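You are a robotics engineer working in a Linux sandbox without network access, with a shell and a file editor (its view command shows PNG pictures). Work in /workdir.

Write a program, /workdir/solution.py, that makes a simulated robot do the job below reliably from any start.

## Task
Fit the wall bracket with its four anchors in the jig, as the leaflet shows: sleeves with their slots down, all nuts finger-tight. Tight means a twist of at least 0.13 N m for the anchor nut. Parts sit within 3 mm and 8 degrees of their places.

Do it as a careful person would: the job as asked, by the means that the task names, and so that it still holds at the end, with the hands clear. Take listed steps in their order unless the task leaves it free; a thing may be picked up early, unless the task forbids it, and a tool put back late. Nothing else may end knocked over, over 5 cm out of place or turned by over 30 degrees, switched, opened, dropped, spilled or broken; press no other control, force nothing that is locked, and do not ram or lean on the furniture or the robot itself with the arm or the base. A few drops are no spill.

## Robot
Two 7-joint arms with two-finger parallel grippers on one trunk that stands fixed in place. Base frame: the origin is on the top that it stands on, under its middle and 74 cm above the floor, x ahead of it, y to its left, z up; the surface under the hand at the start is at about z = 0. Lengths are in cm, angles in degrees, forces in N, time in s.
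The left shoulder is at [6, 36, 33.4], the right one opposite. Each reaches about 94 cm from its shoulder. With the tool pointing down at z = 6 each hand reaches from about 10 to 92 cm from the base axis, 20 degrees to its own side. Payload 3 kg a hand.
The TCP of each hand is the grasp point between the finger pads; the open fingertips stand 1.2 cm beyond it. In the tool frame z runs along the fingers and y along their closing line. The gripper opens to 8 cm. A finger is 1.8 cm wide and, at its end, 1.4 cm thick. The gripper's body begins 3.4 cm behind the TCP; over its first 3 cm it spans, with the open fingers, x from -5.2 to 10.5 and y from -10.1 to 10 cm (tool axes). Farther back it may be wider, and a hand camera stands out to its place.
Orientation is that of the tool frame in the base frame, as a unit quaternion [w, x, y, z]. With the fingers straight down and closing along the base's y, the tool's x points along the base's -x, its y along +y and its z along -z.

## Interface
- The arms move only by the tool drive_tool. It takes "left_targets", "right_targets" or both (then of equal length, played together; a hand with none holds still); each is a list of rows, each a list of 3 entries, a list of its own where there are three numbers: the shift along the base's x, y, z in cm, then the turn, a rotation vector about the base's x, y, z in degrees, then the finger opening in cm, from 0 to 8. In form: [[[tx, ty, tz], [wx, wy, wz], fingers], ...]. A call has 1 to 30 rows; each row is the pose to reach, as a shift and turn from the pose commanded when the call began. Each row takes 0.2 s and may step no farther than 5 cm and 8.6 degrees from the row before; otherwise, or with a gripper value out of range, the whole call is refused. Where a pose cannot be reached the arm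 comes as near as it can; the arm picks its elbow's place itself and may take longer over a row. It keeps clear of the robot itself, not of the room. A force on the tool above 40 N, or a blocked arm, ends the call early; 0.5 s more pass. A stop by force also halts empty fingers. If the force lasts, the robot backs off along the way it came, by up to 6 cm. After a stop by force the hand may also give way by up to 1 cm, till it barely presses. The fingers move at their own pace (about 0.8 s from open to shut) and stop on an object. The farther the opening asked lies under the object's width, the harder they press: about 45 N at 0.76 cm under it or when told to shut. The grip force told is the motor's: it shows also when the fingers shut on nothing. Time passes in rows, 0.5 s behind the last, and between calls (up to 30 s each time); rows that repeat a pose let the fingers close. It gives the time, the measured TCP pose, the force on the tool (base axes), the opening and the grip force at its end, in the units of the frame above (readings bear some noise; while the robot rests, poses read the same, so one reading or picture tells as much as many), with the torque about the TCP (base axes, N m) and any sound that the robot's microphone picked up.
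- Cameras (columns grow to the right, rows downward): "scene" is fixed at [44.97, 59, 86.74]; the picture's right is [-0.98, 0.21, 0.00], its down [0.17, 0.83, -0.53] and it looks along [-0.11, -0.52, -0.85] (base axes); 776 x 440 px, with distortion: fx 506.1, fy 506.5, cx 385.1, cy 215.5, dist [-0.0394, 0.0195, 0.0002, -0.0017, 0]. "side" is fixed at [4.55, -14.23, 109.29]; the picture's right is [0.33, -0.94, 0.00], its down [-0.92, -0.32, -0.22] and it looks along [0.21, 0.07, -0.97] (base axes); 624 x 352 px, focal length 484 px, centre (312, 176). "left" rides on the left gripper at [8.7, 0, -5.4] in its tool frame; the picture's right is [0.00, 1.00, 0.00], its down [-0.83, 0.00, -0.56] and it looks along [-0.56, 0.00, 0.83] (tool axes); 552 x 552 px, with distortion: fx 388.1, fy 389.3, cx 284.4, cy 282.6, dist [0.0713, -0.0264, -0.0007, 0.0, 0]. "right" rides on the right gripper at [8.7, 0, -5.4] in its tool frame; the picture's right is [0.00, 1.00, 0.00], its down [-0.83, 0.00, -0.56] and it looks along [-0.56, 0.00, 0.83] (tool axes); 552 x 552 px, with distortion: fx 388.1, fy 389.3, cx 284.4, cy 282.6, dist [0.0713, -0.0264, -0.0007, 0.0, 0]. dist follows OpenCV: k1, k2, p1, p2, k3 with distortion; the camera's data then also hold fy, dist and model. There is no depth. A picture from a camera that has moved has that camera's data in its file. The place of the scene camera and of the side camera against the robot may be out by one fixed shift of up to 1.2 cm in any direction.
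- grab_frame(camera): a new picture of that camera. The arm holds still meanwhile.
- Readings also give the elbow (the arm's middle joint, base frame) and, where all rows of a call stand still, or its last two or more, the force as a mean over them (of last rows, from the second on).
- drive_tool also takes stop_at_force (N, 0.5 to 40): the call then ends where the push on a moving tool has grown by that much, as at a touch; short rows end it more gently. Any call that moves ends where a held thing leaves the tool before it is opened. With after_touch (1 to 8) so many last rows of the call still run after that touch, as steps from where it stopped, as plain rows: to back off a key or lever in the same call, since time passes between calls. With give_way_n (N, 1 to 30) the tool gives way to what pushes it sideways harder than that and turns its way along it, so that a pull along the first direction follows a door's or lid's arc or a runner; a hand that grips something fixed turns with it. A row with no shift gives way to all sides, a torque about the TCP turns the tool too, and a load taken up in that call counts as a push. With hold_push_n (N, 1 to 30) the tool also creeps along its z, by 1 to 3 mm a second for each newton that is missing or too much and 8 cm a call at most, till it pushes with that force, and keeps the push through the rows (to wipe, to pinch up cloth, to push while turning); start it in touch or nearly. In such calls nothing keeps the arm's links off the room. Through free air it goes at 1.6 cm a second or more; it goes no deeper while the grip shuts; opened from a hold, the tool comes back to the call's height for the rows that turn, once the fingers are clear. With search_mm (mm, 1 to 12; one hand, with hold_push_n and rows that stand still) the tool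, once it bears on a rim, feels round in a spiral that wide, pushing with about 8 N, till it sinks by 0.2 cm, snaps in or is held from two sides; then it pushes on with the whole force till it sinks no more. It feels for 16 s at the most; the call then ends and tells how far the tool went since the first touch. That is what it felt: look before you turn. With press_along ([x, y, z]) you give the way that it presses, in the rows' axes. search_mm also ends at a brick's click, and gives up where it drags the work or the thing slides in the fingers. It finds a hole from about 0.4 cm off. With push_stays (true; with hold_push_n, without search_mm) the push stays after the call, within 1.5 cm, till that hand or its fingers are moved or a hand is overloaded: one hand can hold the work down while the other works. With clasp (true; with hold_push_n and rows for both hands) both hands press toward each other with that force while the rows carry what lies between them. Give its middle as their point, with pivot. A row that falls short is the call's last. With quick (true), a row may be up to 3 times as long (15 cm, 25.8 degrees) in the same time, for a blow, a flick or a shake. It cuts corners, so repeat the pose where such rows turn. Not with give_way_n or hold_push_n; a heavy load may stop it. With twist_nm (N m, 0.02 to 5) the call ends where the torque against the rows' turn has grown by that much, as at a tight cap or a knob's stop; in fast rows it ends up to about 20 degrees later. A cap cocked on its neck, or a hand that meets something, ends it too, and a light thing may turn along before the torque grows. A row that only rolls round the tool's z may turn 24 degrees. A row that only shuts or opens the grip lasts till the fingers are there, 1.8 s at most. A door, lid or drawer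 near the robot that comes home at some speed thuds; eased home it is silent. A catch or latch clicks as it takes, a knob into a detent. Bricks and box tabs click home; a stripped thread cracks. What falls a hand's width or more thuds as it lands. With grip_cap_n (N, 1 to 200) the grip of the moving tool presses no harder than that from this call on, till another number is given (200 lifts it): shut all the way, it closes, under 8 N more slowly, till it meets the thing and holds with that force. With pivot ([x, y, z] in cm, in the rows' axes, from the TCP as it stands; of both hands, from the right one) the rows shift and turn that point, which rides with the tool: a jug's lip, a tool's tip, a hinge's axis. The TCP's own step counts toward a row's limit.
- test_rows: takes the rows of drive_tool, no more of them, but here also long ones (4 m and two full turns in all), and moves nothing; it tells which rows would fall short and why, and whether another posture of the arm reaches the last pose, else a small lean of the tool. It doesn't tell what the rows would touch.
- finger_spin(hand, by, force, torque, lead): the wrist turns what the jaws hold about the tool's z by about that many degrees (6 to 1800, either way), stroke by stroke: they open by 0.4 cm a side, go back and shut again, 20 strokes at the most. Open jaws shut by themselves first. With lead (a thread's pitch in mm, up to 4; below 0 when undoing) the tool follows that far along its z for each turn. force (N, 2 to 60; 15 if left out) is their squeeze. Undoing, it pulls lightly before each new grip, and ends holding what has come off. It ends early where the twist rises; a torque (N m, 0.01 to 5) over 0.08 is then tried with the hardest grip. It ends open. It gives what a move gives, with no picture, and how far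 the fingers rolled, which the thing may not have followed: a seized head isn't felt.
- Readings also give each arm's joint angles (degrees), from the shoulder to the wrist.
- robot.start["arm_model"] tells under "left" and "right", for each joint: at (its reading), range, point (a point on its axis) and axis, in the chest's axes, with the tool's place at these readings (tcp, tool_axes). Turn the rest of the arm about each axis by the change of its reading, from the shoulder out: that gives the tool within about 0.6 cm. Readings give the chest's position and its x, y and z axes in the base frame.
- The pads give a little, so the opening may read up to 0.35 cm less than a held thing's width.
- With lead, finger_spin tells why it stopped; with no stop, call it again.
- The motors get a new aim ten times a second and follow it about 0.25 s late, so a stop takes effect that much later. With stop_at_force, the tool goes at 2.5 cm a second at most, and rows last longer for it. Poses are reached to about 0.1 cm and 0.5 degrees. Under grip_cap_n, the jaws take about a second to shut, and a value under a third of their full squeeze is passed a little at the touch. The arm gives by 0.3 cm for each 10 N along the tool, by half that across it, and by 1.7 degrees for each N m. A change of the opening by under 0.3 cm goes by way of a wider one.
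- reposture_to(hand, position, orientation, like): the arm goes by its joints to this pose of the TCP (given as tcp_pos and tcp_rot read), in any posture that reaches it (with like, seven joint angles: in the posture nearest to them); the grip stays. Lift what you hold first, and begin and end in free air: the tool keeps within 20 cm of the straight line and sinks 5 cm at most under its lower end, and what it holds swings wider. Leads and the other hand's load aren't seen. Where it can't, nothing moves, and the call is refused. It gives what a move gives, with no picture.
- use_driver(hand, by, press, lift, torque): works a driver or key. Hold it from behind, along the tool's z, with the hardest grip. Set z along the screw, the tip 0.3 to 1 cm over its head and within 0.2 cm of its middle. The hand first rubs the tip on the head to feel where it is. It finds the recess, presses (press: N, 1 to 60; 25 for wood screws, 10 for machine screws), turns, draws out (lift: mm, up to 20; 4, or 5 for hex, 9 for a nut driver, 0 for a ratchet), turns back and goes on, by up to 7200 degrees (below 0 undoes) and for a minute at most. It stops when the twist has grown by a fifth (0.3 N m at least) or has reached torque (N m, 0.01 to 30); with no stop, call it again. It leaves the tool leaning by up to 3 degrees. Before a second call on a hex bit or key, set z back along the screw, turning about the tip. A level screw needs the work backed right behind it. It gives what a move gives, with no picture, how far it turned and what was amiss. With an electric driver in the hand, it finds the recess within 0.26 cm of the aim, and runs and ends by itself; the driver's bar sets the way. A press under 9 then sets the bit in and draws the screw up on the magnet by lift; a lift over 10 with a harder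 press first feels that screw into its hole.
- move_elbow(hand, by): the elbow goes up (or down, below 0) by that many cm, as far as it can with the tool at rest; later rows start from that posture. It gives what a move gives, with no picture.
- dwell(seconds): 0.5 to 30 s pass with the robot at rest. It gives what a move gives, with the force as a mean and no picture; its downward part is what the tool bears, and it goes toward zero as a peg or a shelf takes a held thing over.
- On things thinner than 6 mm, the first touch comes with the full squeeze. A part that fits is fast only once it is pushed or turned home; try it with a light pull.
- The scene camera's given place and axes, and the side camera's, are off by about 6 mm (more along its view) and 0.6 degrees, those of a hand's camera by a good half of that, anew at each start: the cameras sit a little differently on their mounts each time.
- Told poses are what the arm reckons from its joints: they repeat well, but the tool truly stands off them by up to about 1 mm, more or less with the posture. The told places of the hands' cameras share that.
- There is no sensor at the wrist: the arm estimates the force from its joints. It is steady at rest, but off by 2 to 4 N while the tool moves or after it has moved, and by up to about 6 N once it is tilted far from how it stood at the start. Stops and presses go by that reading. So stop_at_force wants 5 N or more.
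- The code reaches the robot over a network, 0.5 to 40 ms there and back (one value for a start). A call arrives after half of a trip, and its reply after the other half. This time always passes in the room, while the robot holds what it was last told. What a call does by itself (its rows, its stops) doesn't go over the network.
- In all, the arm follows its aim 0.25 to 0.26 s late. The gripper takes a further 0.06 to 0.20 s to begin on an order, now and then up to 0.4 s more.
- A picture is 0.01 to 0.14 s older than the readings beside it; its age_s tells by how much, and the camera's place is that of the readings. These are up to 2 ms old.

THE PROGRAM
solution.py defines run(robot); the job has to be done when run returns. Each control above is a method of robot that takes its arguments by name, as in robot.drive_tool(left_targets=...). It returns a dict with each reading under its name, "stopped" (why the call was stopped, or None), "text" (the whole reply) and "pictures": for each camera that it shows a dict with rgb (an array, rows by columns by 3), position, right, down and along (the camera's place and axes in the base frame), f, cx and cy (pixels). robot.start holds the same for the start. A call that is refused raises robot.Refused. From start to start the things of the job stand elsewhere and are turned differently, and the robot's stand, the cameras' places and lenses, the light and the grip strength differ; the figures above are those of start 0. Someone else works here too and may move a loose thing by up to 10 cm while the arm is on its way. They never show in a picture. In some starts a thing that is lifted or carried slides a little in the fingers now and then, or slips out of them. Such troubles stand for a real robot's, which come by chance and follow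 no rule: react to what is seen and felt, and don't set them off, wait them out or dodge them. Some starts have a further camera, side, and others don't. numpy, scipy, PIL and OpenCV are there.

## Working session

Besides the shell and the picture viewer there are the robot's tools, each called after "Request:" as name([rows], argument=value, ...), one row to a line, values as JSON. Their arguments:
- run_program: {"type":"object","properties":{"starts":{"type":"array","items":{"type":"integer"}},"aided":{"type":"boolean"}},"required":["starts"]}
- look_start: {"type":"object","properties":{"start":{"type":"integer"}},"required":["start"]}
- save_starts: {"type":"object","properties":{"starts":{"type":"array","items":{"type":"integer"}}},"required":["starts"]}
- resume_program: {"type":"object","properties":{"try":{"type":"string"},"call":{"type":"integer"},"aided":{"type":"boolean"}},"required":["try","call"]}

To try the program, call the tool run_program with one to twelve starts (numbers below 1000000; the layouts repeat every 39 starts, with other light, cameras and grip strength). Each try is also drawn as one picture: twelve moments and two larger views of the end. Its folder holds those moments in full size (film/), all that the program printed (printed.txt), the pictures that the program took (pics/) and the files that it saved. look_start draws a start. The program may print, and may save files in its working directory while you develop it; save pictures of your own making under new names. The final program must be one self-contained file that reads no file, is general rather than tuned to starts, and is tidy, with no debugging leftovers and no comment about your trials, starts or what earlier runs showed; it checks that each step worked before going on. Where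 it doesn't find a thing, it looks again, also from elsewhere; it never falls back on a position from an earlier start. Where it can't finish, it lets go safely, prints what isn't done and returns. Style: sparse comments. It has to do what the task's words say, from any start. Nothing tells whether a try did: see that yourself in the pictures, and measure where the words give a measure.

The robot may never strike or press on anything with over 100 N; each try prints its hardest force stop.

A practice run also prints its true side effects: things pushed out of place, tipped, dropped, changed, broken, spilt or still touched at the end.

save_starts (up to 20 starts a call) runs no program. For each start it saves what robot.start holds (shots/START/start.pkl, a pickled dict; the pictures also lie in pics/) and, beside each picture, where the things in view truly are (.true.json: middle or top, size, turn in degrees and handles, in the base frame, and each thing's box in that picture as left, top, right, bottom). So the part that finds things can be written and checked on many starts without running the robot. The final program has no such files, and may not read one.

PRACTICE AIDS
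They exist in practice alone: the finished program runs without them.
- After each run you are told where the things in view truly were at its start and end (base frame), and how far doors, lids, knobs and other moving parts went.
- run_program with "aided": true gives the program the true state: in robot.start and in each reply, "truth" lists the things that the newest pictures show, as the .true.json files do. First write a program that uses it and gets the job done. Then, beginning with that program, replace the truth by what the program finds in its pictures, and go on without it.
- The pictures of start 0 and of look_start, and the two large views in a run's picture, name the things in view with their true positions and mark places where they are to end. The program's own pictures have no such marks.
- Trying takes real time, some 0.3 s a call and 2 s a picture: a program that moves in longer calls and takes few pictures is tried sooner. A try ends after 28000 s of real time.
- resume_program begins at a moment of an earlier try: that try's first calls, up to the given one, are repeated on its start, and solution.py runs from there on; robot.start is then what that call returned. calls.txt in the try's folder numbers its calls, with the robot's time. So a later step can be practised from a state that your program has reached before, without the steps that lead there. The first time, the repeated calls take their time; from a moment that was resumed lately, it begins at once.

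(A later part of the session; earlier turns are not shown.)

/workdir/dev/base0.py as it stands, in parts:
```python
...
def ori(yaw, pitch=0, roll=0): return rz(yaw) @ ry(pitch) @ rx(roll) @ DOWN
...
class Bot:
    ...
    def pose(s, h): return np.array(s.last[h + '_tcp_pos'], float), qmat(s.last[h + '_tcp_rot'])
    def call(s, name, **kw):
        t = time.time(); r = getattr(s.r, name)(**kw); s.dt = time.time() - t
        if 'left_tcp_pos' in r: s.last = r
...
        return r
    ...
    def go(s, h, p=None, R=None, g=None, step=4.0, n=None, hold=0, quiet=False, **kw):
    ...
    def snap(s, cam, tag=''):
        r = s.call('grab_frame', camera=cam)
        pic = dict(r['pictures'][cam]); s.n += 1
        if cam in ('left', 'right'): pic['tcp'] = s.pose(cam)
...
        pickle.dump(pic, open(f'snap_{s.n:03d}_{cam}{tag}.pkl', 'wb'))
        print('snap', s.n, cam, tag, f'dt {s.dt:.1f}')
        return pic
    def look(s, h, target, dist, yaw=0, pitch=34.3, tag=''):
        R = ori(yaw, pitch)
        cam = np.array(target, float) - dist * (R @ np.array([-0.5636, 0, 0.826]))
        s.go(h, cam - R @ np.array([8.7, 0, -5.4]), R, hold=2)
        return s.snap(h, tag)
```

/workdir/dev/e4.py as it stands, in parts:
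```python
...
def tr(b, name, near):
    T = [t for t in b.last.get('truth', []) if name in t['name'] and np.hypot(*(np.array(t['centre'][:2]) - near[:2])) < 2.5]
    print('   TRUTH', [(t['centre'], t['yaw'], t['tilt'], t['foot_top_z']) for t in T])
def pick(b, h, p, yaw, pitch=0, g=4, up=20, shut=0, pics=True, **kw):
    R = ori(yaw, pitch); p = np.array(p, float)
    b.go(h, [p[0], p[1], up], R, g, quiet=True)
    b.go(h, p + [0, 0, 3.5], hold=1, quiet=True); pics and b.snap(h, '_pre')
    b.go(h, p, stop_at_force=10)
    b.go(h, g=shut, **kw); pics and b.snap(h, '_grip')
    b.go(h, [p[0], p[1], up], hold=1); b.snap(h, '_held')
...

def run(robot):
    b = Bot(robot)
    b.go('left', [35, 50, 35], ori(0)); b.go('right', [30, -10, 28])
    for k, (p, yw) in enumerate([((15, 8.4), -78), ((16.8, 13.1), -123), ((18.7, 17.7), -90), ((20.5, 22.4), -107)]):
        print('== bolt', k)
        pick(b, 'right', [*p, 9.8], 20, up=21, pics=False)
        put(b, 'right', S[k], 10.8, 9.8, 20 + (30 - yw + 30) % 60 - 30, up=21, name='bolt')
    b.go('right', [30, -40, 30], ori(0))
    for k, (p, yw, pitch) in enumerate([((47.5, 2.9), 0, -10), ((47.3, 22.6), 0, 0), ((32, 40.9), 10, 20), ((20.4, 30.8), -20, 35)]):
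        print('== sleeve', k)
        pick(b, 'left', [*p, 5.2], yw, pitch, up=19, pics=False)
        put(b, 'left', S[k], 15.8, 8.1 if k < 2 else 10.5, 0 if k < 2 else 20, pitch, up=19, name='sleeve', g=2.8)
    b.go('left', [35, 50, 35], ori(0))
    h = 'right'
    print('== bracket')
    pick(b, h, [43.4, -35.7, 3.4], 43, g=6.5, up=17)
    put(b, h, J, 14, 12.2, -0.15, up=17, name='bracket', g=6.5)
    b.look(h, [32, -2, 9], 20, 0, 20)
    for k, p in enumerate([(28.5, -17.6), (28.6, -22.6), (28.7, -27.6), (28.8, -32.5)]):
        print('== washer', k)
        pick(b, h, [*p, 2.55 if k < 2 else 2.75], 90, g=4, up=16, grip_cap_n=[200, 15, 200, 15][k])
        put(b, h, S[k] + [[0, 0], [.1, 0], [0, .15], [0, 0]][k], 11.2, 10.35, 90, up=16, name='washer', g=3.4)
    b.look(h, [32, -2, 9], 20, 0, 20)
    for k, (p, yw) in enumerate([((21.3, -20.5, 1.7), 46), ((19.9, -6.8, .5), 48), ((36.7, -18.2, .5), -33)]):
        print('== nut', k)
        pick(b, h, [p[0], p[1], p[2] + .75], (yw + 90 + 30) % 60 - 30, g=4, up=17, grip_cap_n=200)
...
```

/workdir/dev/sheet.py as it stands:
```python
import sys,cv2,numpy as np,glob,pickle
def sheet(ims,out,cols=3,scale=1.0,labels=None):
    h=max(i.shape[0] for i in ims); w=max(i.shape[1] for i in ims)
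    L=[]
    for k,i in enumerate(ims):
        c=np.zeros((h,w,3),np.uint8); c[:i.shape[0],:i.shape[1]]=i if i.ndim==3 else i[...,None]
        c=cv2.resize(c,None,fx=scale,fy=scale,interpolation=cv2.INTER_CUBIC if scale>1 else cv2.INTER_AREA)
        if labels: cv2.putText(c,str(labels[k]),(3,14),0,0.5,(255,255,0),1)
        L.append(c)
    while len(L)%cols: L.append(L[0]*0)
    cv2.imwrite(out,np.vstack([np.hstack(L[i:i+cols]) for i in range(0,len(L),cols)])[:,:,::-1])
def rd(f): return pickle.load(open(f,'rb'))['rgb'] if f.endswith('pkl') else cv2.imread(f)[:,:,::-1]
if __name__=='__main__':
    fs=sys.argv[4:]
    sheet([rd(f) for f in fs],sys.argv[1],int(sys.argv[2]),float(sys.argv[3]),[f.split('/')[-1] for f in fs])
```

View /tmp/a.png

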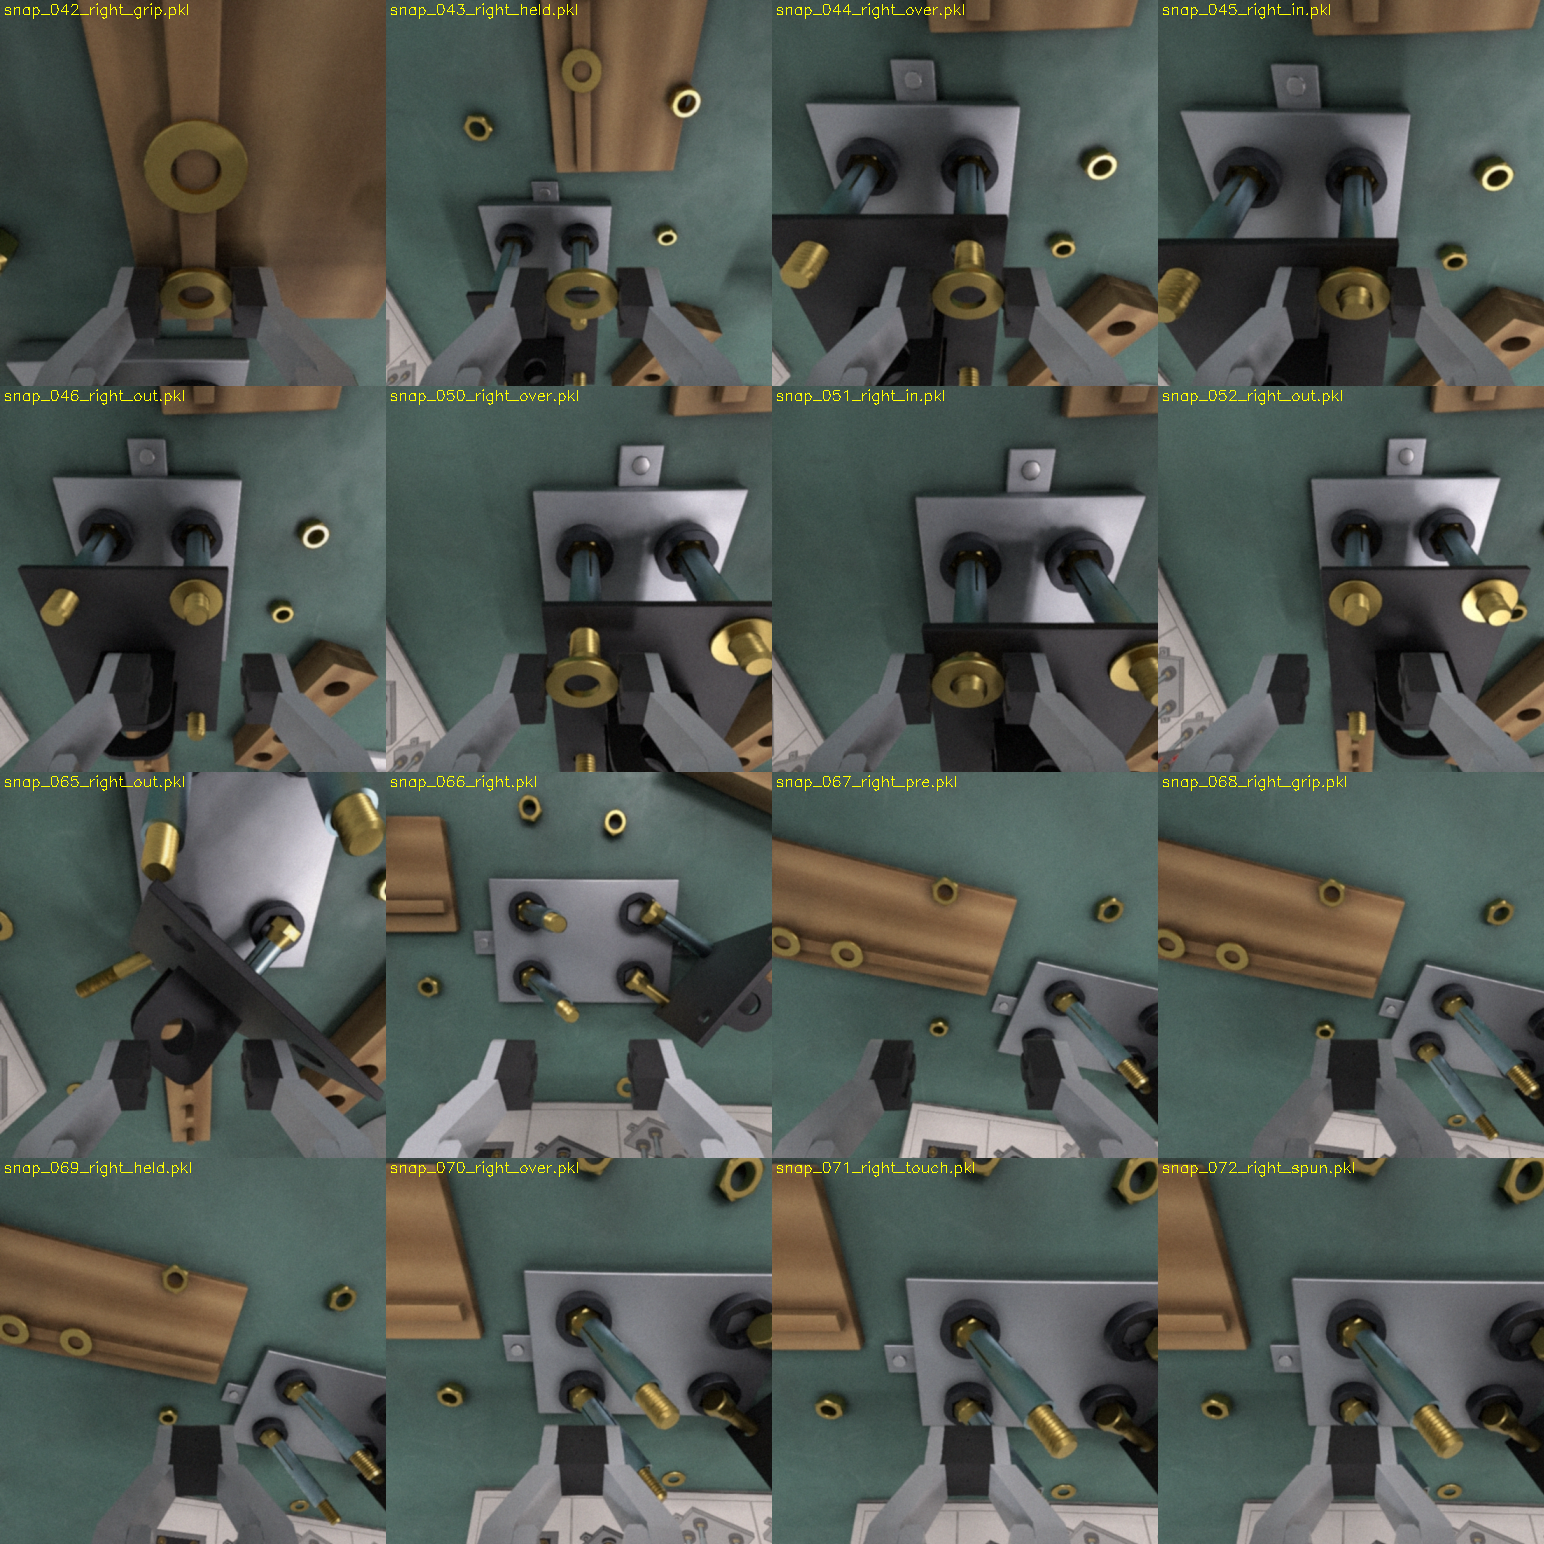

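```bash
cd /workdir; grep -v -E "^snap|taken" runs/006_start39/log.txt | sed -n '/washer 1/,/washer 2/p' | tail -3 | cut -c1-200; awk '$2>215 && $2<232' runs/006_start39/calls.txt | tr '\n' ';'
python3 - <<'EOF'
s=open('dev/e4.py').read()
s=s[:s.index('def run')]
s+='''
def run(robot):
    b = Bot(robot); h = 'right'
    b.go(h, [35, -10, 19])
    for k, (p, yw) in enumerate([((19.9, -6.8, .5), 18), ((36.7, -18.2, .5), 57)]):
        print('== nut', k)
        pick(b, h, [p[0], p[1], p[2] + .75], yw, g=4, up=18, grip_cap_n=200)
        xy = S[k] + [[0, 0], [.12, 0], [0, 0]][k]
        b.go(h, [*xy, 18], ori(40)); b.go(h, [*xy, 12.4], hold=2); b.snap(h, '_over')
        b.go(h, [*xy, 11], step=.3, stop_at_force=6); b.snap(h, '_touch'); tr(b, 'nut', xy)
        for i in range(4):
            r = b.call('finger_spin', hand=h, by=[360, 720, 1800, 1800][i] if k != 1 else 1800, lead=1.75, **({'torque': .2} if k else {}))
            print('spin', r['clock'], b.pose(h)[0], r[h + '_finger_gap'], r[h + '_ft_force'], r[h + '_wrist_torque'], r[h + '_joint angles'], b.dt)
            b.snap(h, '_spun'); tr(b, 'nut', xy)
        b.cmd[h] = list(b.pose(h)) + [r[h + '_finger_gap']]
        b.go(h, g=3.4); b.go(h, [*xy, 18])
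    b.look(h, [32, -2, 9], 20, 0, 20)
'''
open('dev/e5.py','w').write(s)
EOF
cat dev/base0.py dev/e5.py > solution.py
```

```text
go right [35.32 -7.25 14.35] g3.4 err [-0.   -0.04 -0.01] [ 0.08 -0.08 -0.  ] F [0.0, -0.6, -1.7] gap 3.44 0.0 t 225.0 dt 1.8
   TRUTH [([35.3, -7.2, 9.3], -89.0, 0, [9.2, 9.5])]
== washer 2
166 215.3 s drive_tool;167 217.0 s drive_tool;168 217.1 s grab_frame;169 218.7 s drive_tool;170 218.7 s grab_frame;171 220.2 s drive_tool;172 221.6 s drive_tool;173 221.6 s grab_frame;174 223.1 s drive_tool;175 223.2 s grab_frame;176 224.1 s drive_tool;177 225.0 s drive_tool;178 225.1 s grab_frame;179 225.8 s drive_tool;180 228.2 s drive_tool;181 229.0 s drive_tool;182 229.0 s grab_frame;183 229.9 s drive_tool;184 231.1 s drive_tool;185 231.1 s grab_frame;186 231.9 s drive_tool;187 231.9 s grab_frame;
```

Request:
resume_program(try="006_start39", call=179, aided=true)

```text
start 39: the program ran to its end; ended at 477 s after 49 calls; force stops 0; side effects: none; picture: runs/007_start39/film.png
truly, at the start (base frame, cm): wall bracket middle [43.4, -35.7, 2.3], turned -47.0 degrees; anchor bolt middle [20.5, 22.4, 5.9], turned -107.0 degrees; slotted sleeve middle [47.5, 2.9, 3.0], turned 60.0 degrees; anchor washer middle [28.5, -17.6, 2.1], turned -89.0 degrees; anchor bolt middle [18.7, 17.7, 5.9], turned -90.0 degrees; slotted sleeve middle [32.0, 40.9, 3.0], turned -63.0 degrees; anchor washer middle [28.6, -22.6, 2.1], turned -89.0 degrees; anchor bolt middle [16.8, 13.1, 5.9], turned -123.0 degrees; slotted sleeve middle [20.4, 30.8, 3.0], turned -80.0 degrees; anchor washer middle [28.7, -27.6, 2.1], turned -89.0 degrees; anchor bolt middle [15.0, 8.4, 5.9], turned -78.0 degrees; slotted sleeve middle [47.3, 22.6, 3.0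], turned 69.0 degrees; anchor washer middle [28.8, -32.5, 2.1], turned -89.0 degrees; anchor nut middle [21.3, -20.5, 1.7], turned 46.0 degrees; anchor nut middle [19.9, -6.8, 0.5], turned 48.0 degrees; anchor nut middle [36.7, -18.2, 0.5], turned -33.0 degrees
truly, at the end (base frame, cm): wall bracket middle [30.2, -1.4, 11.3], turned -74.0 degrees; anchor bolt middle [33.5, 3.9, 5.9], turned -93.0 degrees; slotted sleeve middle [28.7, -7.3, 5.8], turned 58.0 degrees; anchor washer middle [28.7, -7.3, 9.3], turned -69.0 degrees; anchor bolt middle [27.1, 3.0, 6.0], turned -88.0 degrees; slotted sleeve middle [27.1, 3.0, 5.9], turned -53.0 degrees; anchor washer middle [34.7, -5.4, 9.5], turned -68.0 degrees; anchor bolt middle [34.9, -6.2, 6.0], turned -151.0 degrees; slotted sleeve middle [20.4, 30.8, 3.0], turned -80.0 degrees; anchor washer middle [28.7, -27.6, 2.1], turned -89.0 degrees; anchor bolt middle [28.7, -7.3, 5.9], turned -96.0 degrees; slotted sleeve middle [34.9, -6.2, 5.9], turned 67.0 degrees; anchor washer middle [28.8, -32.5, 2.1], turned -89.0 degrees; anchor nut middle [21.3, -20.5, 1.7], turned 46.0 degrees; anchor nut middle [28.6, -7.4, 10.0], turned 107.0 degrees; anchor nut middle [34.0, -31.3, 0.5], turned 113.0 degrees
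```

```bash
cd /workdir; grep -v -E "^snap|taken" runs/007_start39/log.txt | sed -n '/nut 0/,$p' | grep -E "==|>>|TRUTH|spin|reached|11\. " | cut -c1-300; R=runs/007_start39; python3 dev/sheet.py /tmp/a.png 4 .7 $R/snap_00[1-9]* $R/snap_01[3-5]*
```

```text
== nut 0
   >> drive_tool ["stopped in row 4 (right hand): the force on the tool changed by as much as was asked; the commanded pose now lies on the row's line, as far along as the tool got"]
go right [28.82 -7.25 11.  ] g0 err [0.08 0.01 0.76] [-0.4   0.1   0.24] F [-0.3, 0.1, -0.2] gap 1.84 38.9 t 240.4 dt 2.0
   TRUTH [([28.9, -7.2, 11.0], 70.0, 0, [10.5, 11.5])]
   >> finger_spin ['fingers rolled: 360.0', 'strokes: 4']
spin 267.3 [28.78 -7.2  11.58] 2.96 [0.7, -0.5, -0.5] [0.09, -0.11, 0.02] [-19.2, -8.3, 75.9, 161.2, 21.8, 22.7, -4.2] 28.065213441848755
   TRUTH [([28.8, -7.2, 10.8], 71.0, 0, [10.3, 11.3])]
   >> finger_spin ['fingers rolled: 720.0', 'strokes: 6']
spin 317.6 [28.77 -7.21 11.18] 2.96 [0.5, -0.2, -0.6] [-0.09, -0.19, 0.15] [-4.9, -3.3, 58.5, 161.8, 7.8, 20.5, 6.3] 68.0674409866333
   TRUTH [([28.8, -7.2, 10.5], 70.0, 0, [10.0, 11.0])]
   >> finger_spin ['fingers rolled: 1030.0', 'strokes: 7']
spin 383.2 [28.68 -7.2  10.99] 2.96 [-0.2, -0.7, -1.3] [-0.02, -0.23, 0.02] [-29.7, -12.6, 89.0, 160.3, 33.5, 24.0, 118.1] 93.27650904655457
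   TRUTH [([28.7, -7.3, 10.1], 120.0, 1, [9.5, 10.6])]
   >> finger_spin ['fingers rolled: 42.0', 'strokes: 4', 'stopped: it turns too hard, or the strokes slip, at about 0.38 N m']
spin 428.9 [28.62 -7.23 10.86] 5.0 [0.5, -0.8, -2.8] [0.07, -0.07, 0.02] [0.1, -2.1, 52.9, 162.1, 4.1, 19.6, -59.4] 44.330662965774536
   TRUTH [([28.7, -7.4, 10.0], 106.0, 1, [9.5, 10.6])]
== nut 1
   >> drive_tool ["stopped in row 4 (right hand): the force on the tool changed by as much as was asked; the commanded pose now lies on the row's line, as far along as the tool got"]
go right [35.34 -7.25 11.  ] g0 err [0.08 0.04 0.8 ] [0.36 0.01 0.39] F [-0.3, -1.1, -0.7] gap 1.84 38.9 t 443.3 dt 1.8
   TRUTH [([35.4, -7.3, 11.1], -50.0, 0, [10.5, 11.6])]
   >> finger_spin ['fingers rolled: 90.0', 'strokes: 2', 'stopped: the grip shut on nothing']
spin 463.9 [35.26 -7.24 11.54] 0.0 [0.6, -0.7, -0.5] [0.01, -0.12, 0.08] [-31.9, 11.4, 71.4, 153.5, -25.6, 24.9, -67.6] 18.194299697875977
   TRUTH []
   >> finger_spin ['fingers rolled: 0.0', 'strokes: 0', 'stopped: the jaws are shut, and hold nothing']
spin 466.0 [35.26 -7.24 11.54] 0.0 [0.9, -0.5, -0.7] [-0.01, -0.09, 0.1] [-31.9, 11.4, 71.4, 153.5, -25.6, 24.9, -67.6] 1.1202714443206787
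   TRUTH []
   >> finger_spin ['fingers rolled: 0.0', 'strokes: 0', 'stopped: the jaws are shut, and hold nothing']
spin 468.1 [35.26 -7.24 11.54] 0.0 [0.5, -0.7, -0.6] [0.0, -0.09, 0.09] [-31.9, 11.4, 71.4, 153.5, -25.6, 24.9, -67.6] 0.9837839603424072
   TRUTH []
   >> finger_spin ['fingers rolled: 0.0', 'strokes: 0', 'stopped: the jaws are shut, and hold nothing']
spin 470.2 [35.26 -7.24 11.54] 0.0 [0.4, -0.9, -0.5] [0.0, -0.11, 0.08] [-31.9, 11.4, 71.4, 153.5, -25.6, 24.9, -67.6] 0.9692564010620117
   TRUTH []
```

View /tmp/a.png

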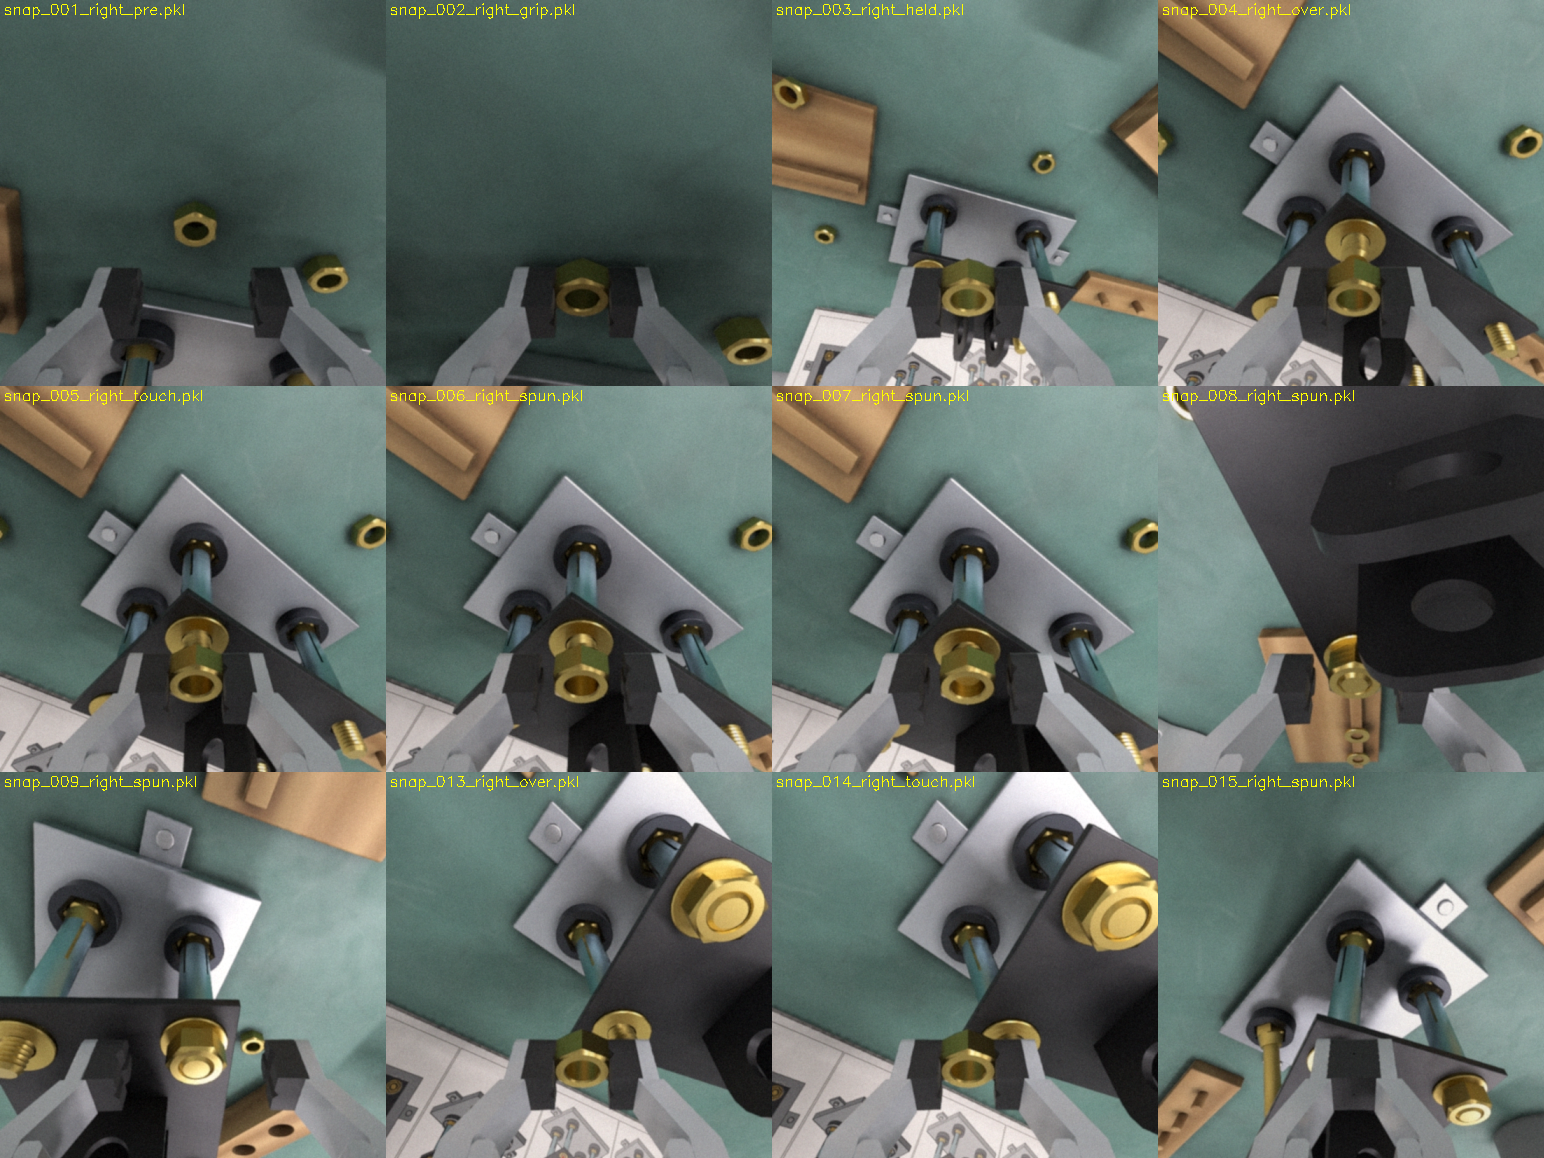

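```bash
cd /workdir; ls; ls dev runs; cat dev/base0.py; cat dev/v0.py
```

```text
dev
pics
runs
shots
solution.py
start0
dev:
base0.py
e1.py
e2.py
e3.py
e4.py
e5.py
m1.py
mont.py
sheet.py
truth.py
v0.py

runs:
003_start0
004_start15
004_start17
004_start3
005_start0
006_start117
006_start39
006_start78
007_start39
import time, pickle
import numpy as np
from scipy.spatial.transform import Rotation as Rot

_log = open('log.txt', 'w')
def print(*a): _log.write(' '.join(map(str, a)) + '\n'); _log.flush()
DOWN = np.diag([-1.0, 1.0, -1.0])
def rz(d): return Rot.from_euler('z', d, degrees=True).as_matrix()
def ry(d): return Rot.from_euler('y', d, degrees=True).as_matrix()
def rx(d): return Rot.from_euler('x', d, degrees=True).as_matrix()
def ori(yaw, pitch=0, roll=0): return rz(yaw) @ ry(pitch) @ rx(roll) @ DOWN
def qmat(q): return Rot.from_quat([q[1], q[2], q[3], q[0]]).as_matrix()

class Bot:
    def __init__(s, robot):
        s.r = robot; s.last = robot.start; s.n = 0
        s.cmd = {h: list(s.pose(h)) + [s.last[h + '_finger_gap']] for h in ('left', 'right')}
    def pose(s, h): return np.array(s.last[h + '_tcp_pos'], float), qmat(s.last[h + '_tcp_rot'])
    def call(s, name, **kw):
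        t = time.time(); r = getattr(s.r, name)(**kw); s.dt = time.time() - t
        if 'left_tcp_pos' in r: s.last = r
        x = [l for l in r['text'].split('\n') if not l.startswith(('left_', 'right_', 'chest', 'clock', 'left joints', 'right joints'))]
        if x and x != ['taken']: print('   >>', name, x)
        return r
    def rows(s, h, p, R, g, step=4.0, turn=7.5, n=None):
        p0, R0, g0 = s.cmd[h]
        d = np.array(p, float) - p0; w = Rot.from_matrix(R @ R0.T).as_rotvec(degrees=True)
        n = n or max(1, int(np.ceil(max(np.linalg.norm(d) / step, np.linalg.norm(w) / turn))))
        return [[list(d * k / n), list(w * k / n), float(g)] for k in range(1, n + 1)]
    def go(s, h, p=None, R=None, g=None, step=4.0, n=None, hold=0, quiet=False, **kw):
        p = s.cmd[h][0] if p is None else np.array(p, float); R = s.cmd[h][1] if R is None else R; g = s.cmd[h][2] if g is None else g
        rows = s.rows(h, p, R, g, step, n=n); rows += [rows[-1]] * hold
        if len(rows) > 30:
            p0, R0, _ = s.cmd[h]
            s.go(h, (p + p0) / 2, Rot.from_rotvec(Rot.from_matrix(R @ R0.T).as_rotvec() / 2).as_matrix() @ R0, g, step)
            return s.go(h, p, R, g, step, hold=hold, **kw)
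        r = s.call('drive_tool', **{h + '_targets': rows}, **kw)
        pm, Rm = s.pose(h)
        e = pm - p; ea = Rot.from_matrix(Rm @ R.T).as_rotvec(degrees=True)
        if r['stopped'] or np.linalg.norm(e) > 0.2 or kw.get('hold_push_n'): s.cmd[h] = [pm, Rm, g]
        else: s.cmd[h] = [p, R, g]
        if not quiet: print(f"go {h} {np.round(p,2)} g{g} err {np.round(e,2)} {np.round(ea,2)} F {r[h+'_ft_force']} gap {r[h+'_finger_gap']} {r[h+'_grasp_force']} t {r['clock']} dt {s.dt:.1f}")
        return r
    def snap(s, cam, tag=''):
        r = s.call('grab_frame', camera=cam)
        pic = dict(r['pictures'][cam]); s.n += 1
        if cam in ('left', 'right'): pic['tcp'] = s.pose(cam)
        pic['truth'] = r.get('truth'); pic['clock'] = s.last['clock']; pic['gap'] = s.last.get(cam + '_finger_gap')
        pickle.dump(pic, open(f'snap_{s.n:03d}_{cam}{tag}.pkl', 'wb'))
        print('snap', s.n, cam, tag, f'dt {s.dt:.1f}')
        return pic
    def look(s, h, target, dist, yaw=0, pitch=34.3, tag=''):
        R = ori(yaw, pitch)
        cam = np.array(target, float) - dist * (R @ np.array([-0.5636, 0, 0.826]))
        s.go(h, cam - R @ np.array([8.7, 0, -5.4]), R, hold=2)
        return s.snap(h, tag)
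import pickle,glob,numpy as np,cv2,sys
from scipy.spatial.transform import Rotation as Rot
from scipy.optimize import least_squares
from scipy.ndimage import map_coordinates
sys.path.insert(0,'/workdir/dev')
from sheet import sheet
np.set_printoptions(precision=3,suppress=True,linewidth=200)
class Cam:
    def __init__(s,p,cal=np.zeros(6),usetcp=False):
        s.p=p; s.rgb=p['rgb']
        A=np.array([p['right'],p['down'],p['along']]).T; u,_,v=np.linalg.svd(A); A=u@v
        pos=np.array(p['position'],float)
        if usetcp:
            t,R=p['tcp']; pos=t+A@np.array([[0,1,0],[-.8263,0,-.5632],[-.5632,0,.8263]])@np.array([8.68,0,-5.42])
        s.pos=pos+A@cal[:3]; s.A=A@Rot.from_rotvec(cal[3:],degrees=True).as_matrix()
        s.k=np.array(p.get('dist',np.zeros(5))); s.f=np.array([p['f'],p.get('fy',p['f'])]); s.c=np.array([p['cx'],p['cy']])
    def proj(s,P):
        q=(np.asarray(P,float)-s.pos)@s.A; x=q[...,0]/q[...,2]; y=q[...,1]/q[...,2]; r=x*x+y*y; k=s.k
        g=1+k[0]*r+k[1]*r*r
        return np.stack([x*g+2*k[2]*x*y+k[3]*(r+2*x*x),y*g+k[2]*(r+2*y*y)+2*k[3]*x*y],-1)*s.f+s.c
    def ray(s,uv):
        uv=np.asarray(uv,float); K=np.array([[s.f[0],0,s.c[0]],[0,s.f[1],s.c[1]],[0,0,1]])
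        n=cv2.undistortPoints(uv.reshape(-1,1,2),K,s.k).reshape(uv.shape)
        return np.concatenate([n,np.ones(uv.shape[:-1]+(1,))],-1)@s.A.T
    def hit(s,uv,z):
        d=s.ray(uv); return s.pos+d*((z-s.pos[2])/d[...,2:])
def circ(c,r,n=48):
    a=np.arange(n)*2*np.pi/n; return np.c_[c[0]+r*np.cos(a),c[1]+r*np.sin(a),np.full(n,c[2])], np.c_[np.cos(a),np.sin(a),0*a]
def seg(a,b,nrm,n=20):
    t=np.linspace(.08,.92,n)[:,None]; return np.array(a)*(1-t)+np.array(b)*t,np.tile(nrm,(n,1)).astype(float)
def edges(cam,img,P,N,pol,w):
    uv=cam.proj(P); T=np.cross(N,[0,0,1.]); t=cam.proj(P+.01*T)-uv; t/=np.linalg.norm(t,axis=1)[:,None]
    n=np.c_[t[:,1],-t[:,0]]; n*=np.sign(((cam.proj(P+.01*N)-uv)*n).sum(1))[:,None]
    d=np.arange(-w,w+.01,.25); S=uv[:,None]+d[None,:,None]*n[:,None]
    g=map_coordinates(img,[S[...,1],S[...,0]],order=3,mode='nearest'); g=np.gradient(g,axis=1)*4
    g=np.where(pol[:,None]==0,abs(g),g*pol[:,None]); i=np.clip(g.argmax(1),1,len(d)-2); k=np.arange(len(i))
    a,b,c=g[k,i-1],g[k,i],g[k,i+1]; o=d[i]+.25*np.clip(.5*(a-c)/np.minimum(a-2*b+c,-1e-9),-1,1)
    ok=(uv>3).all(1)&(uv<548).all(1)&~((uv[:,1]>375)&((uv[:,0]<145)|(uv[:,0]>410)))&(b>2)
    return uv+o[:,None]*n,n,ok
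def load(f): return pickle.load(open(f,'rb'))
def gray(p): return cv2.GaussianBlur(p['rgb'].astype(np.float32).mean(2),(0,0),.7)
def draw(cam,P,s=3,box=None,col=(255,0,0),g=.7):
    im=cv2.resize((255*(cam.rgb/255.)**g).astype(np.uint8),None,fx=s,fy=s,interpolation=cv2.INTER_CUBIC); uv=cam.proj(P)
    for u in (uv+.5)*s-.5: cv2.circle(im,(int(round(u[0])),int(round(u[1]))),1,col,-1)
    if box:
        c=(uv.mean(0)*s).astype(int); x=np.clip(c[0]-box//2,0,im.shape[1]-box); y=np.clip(c[1]-box//2,0,im.shape[0]-box); im=im[y:y+box,x:x+box]
    return im
```

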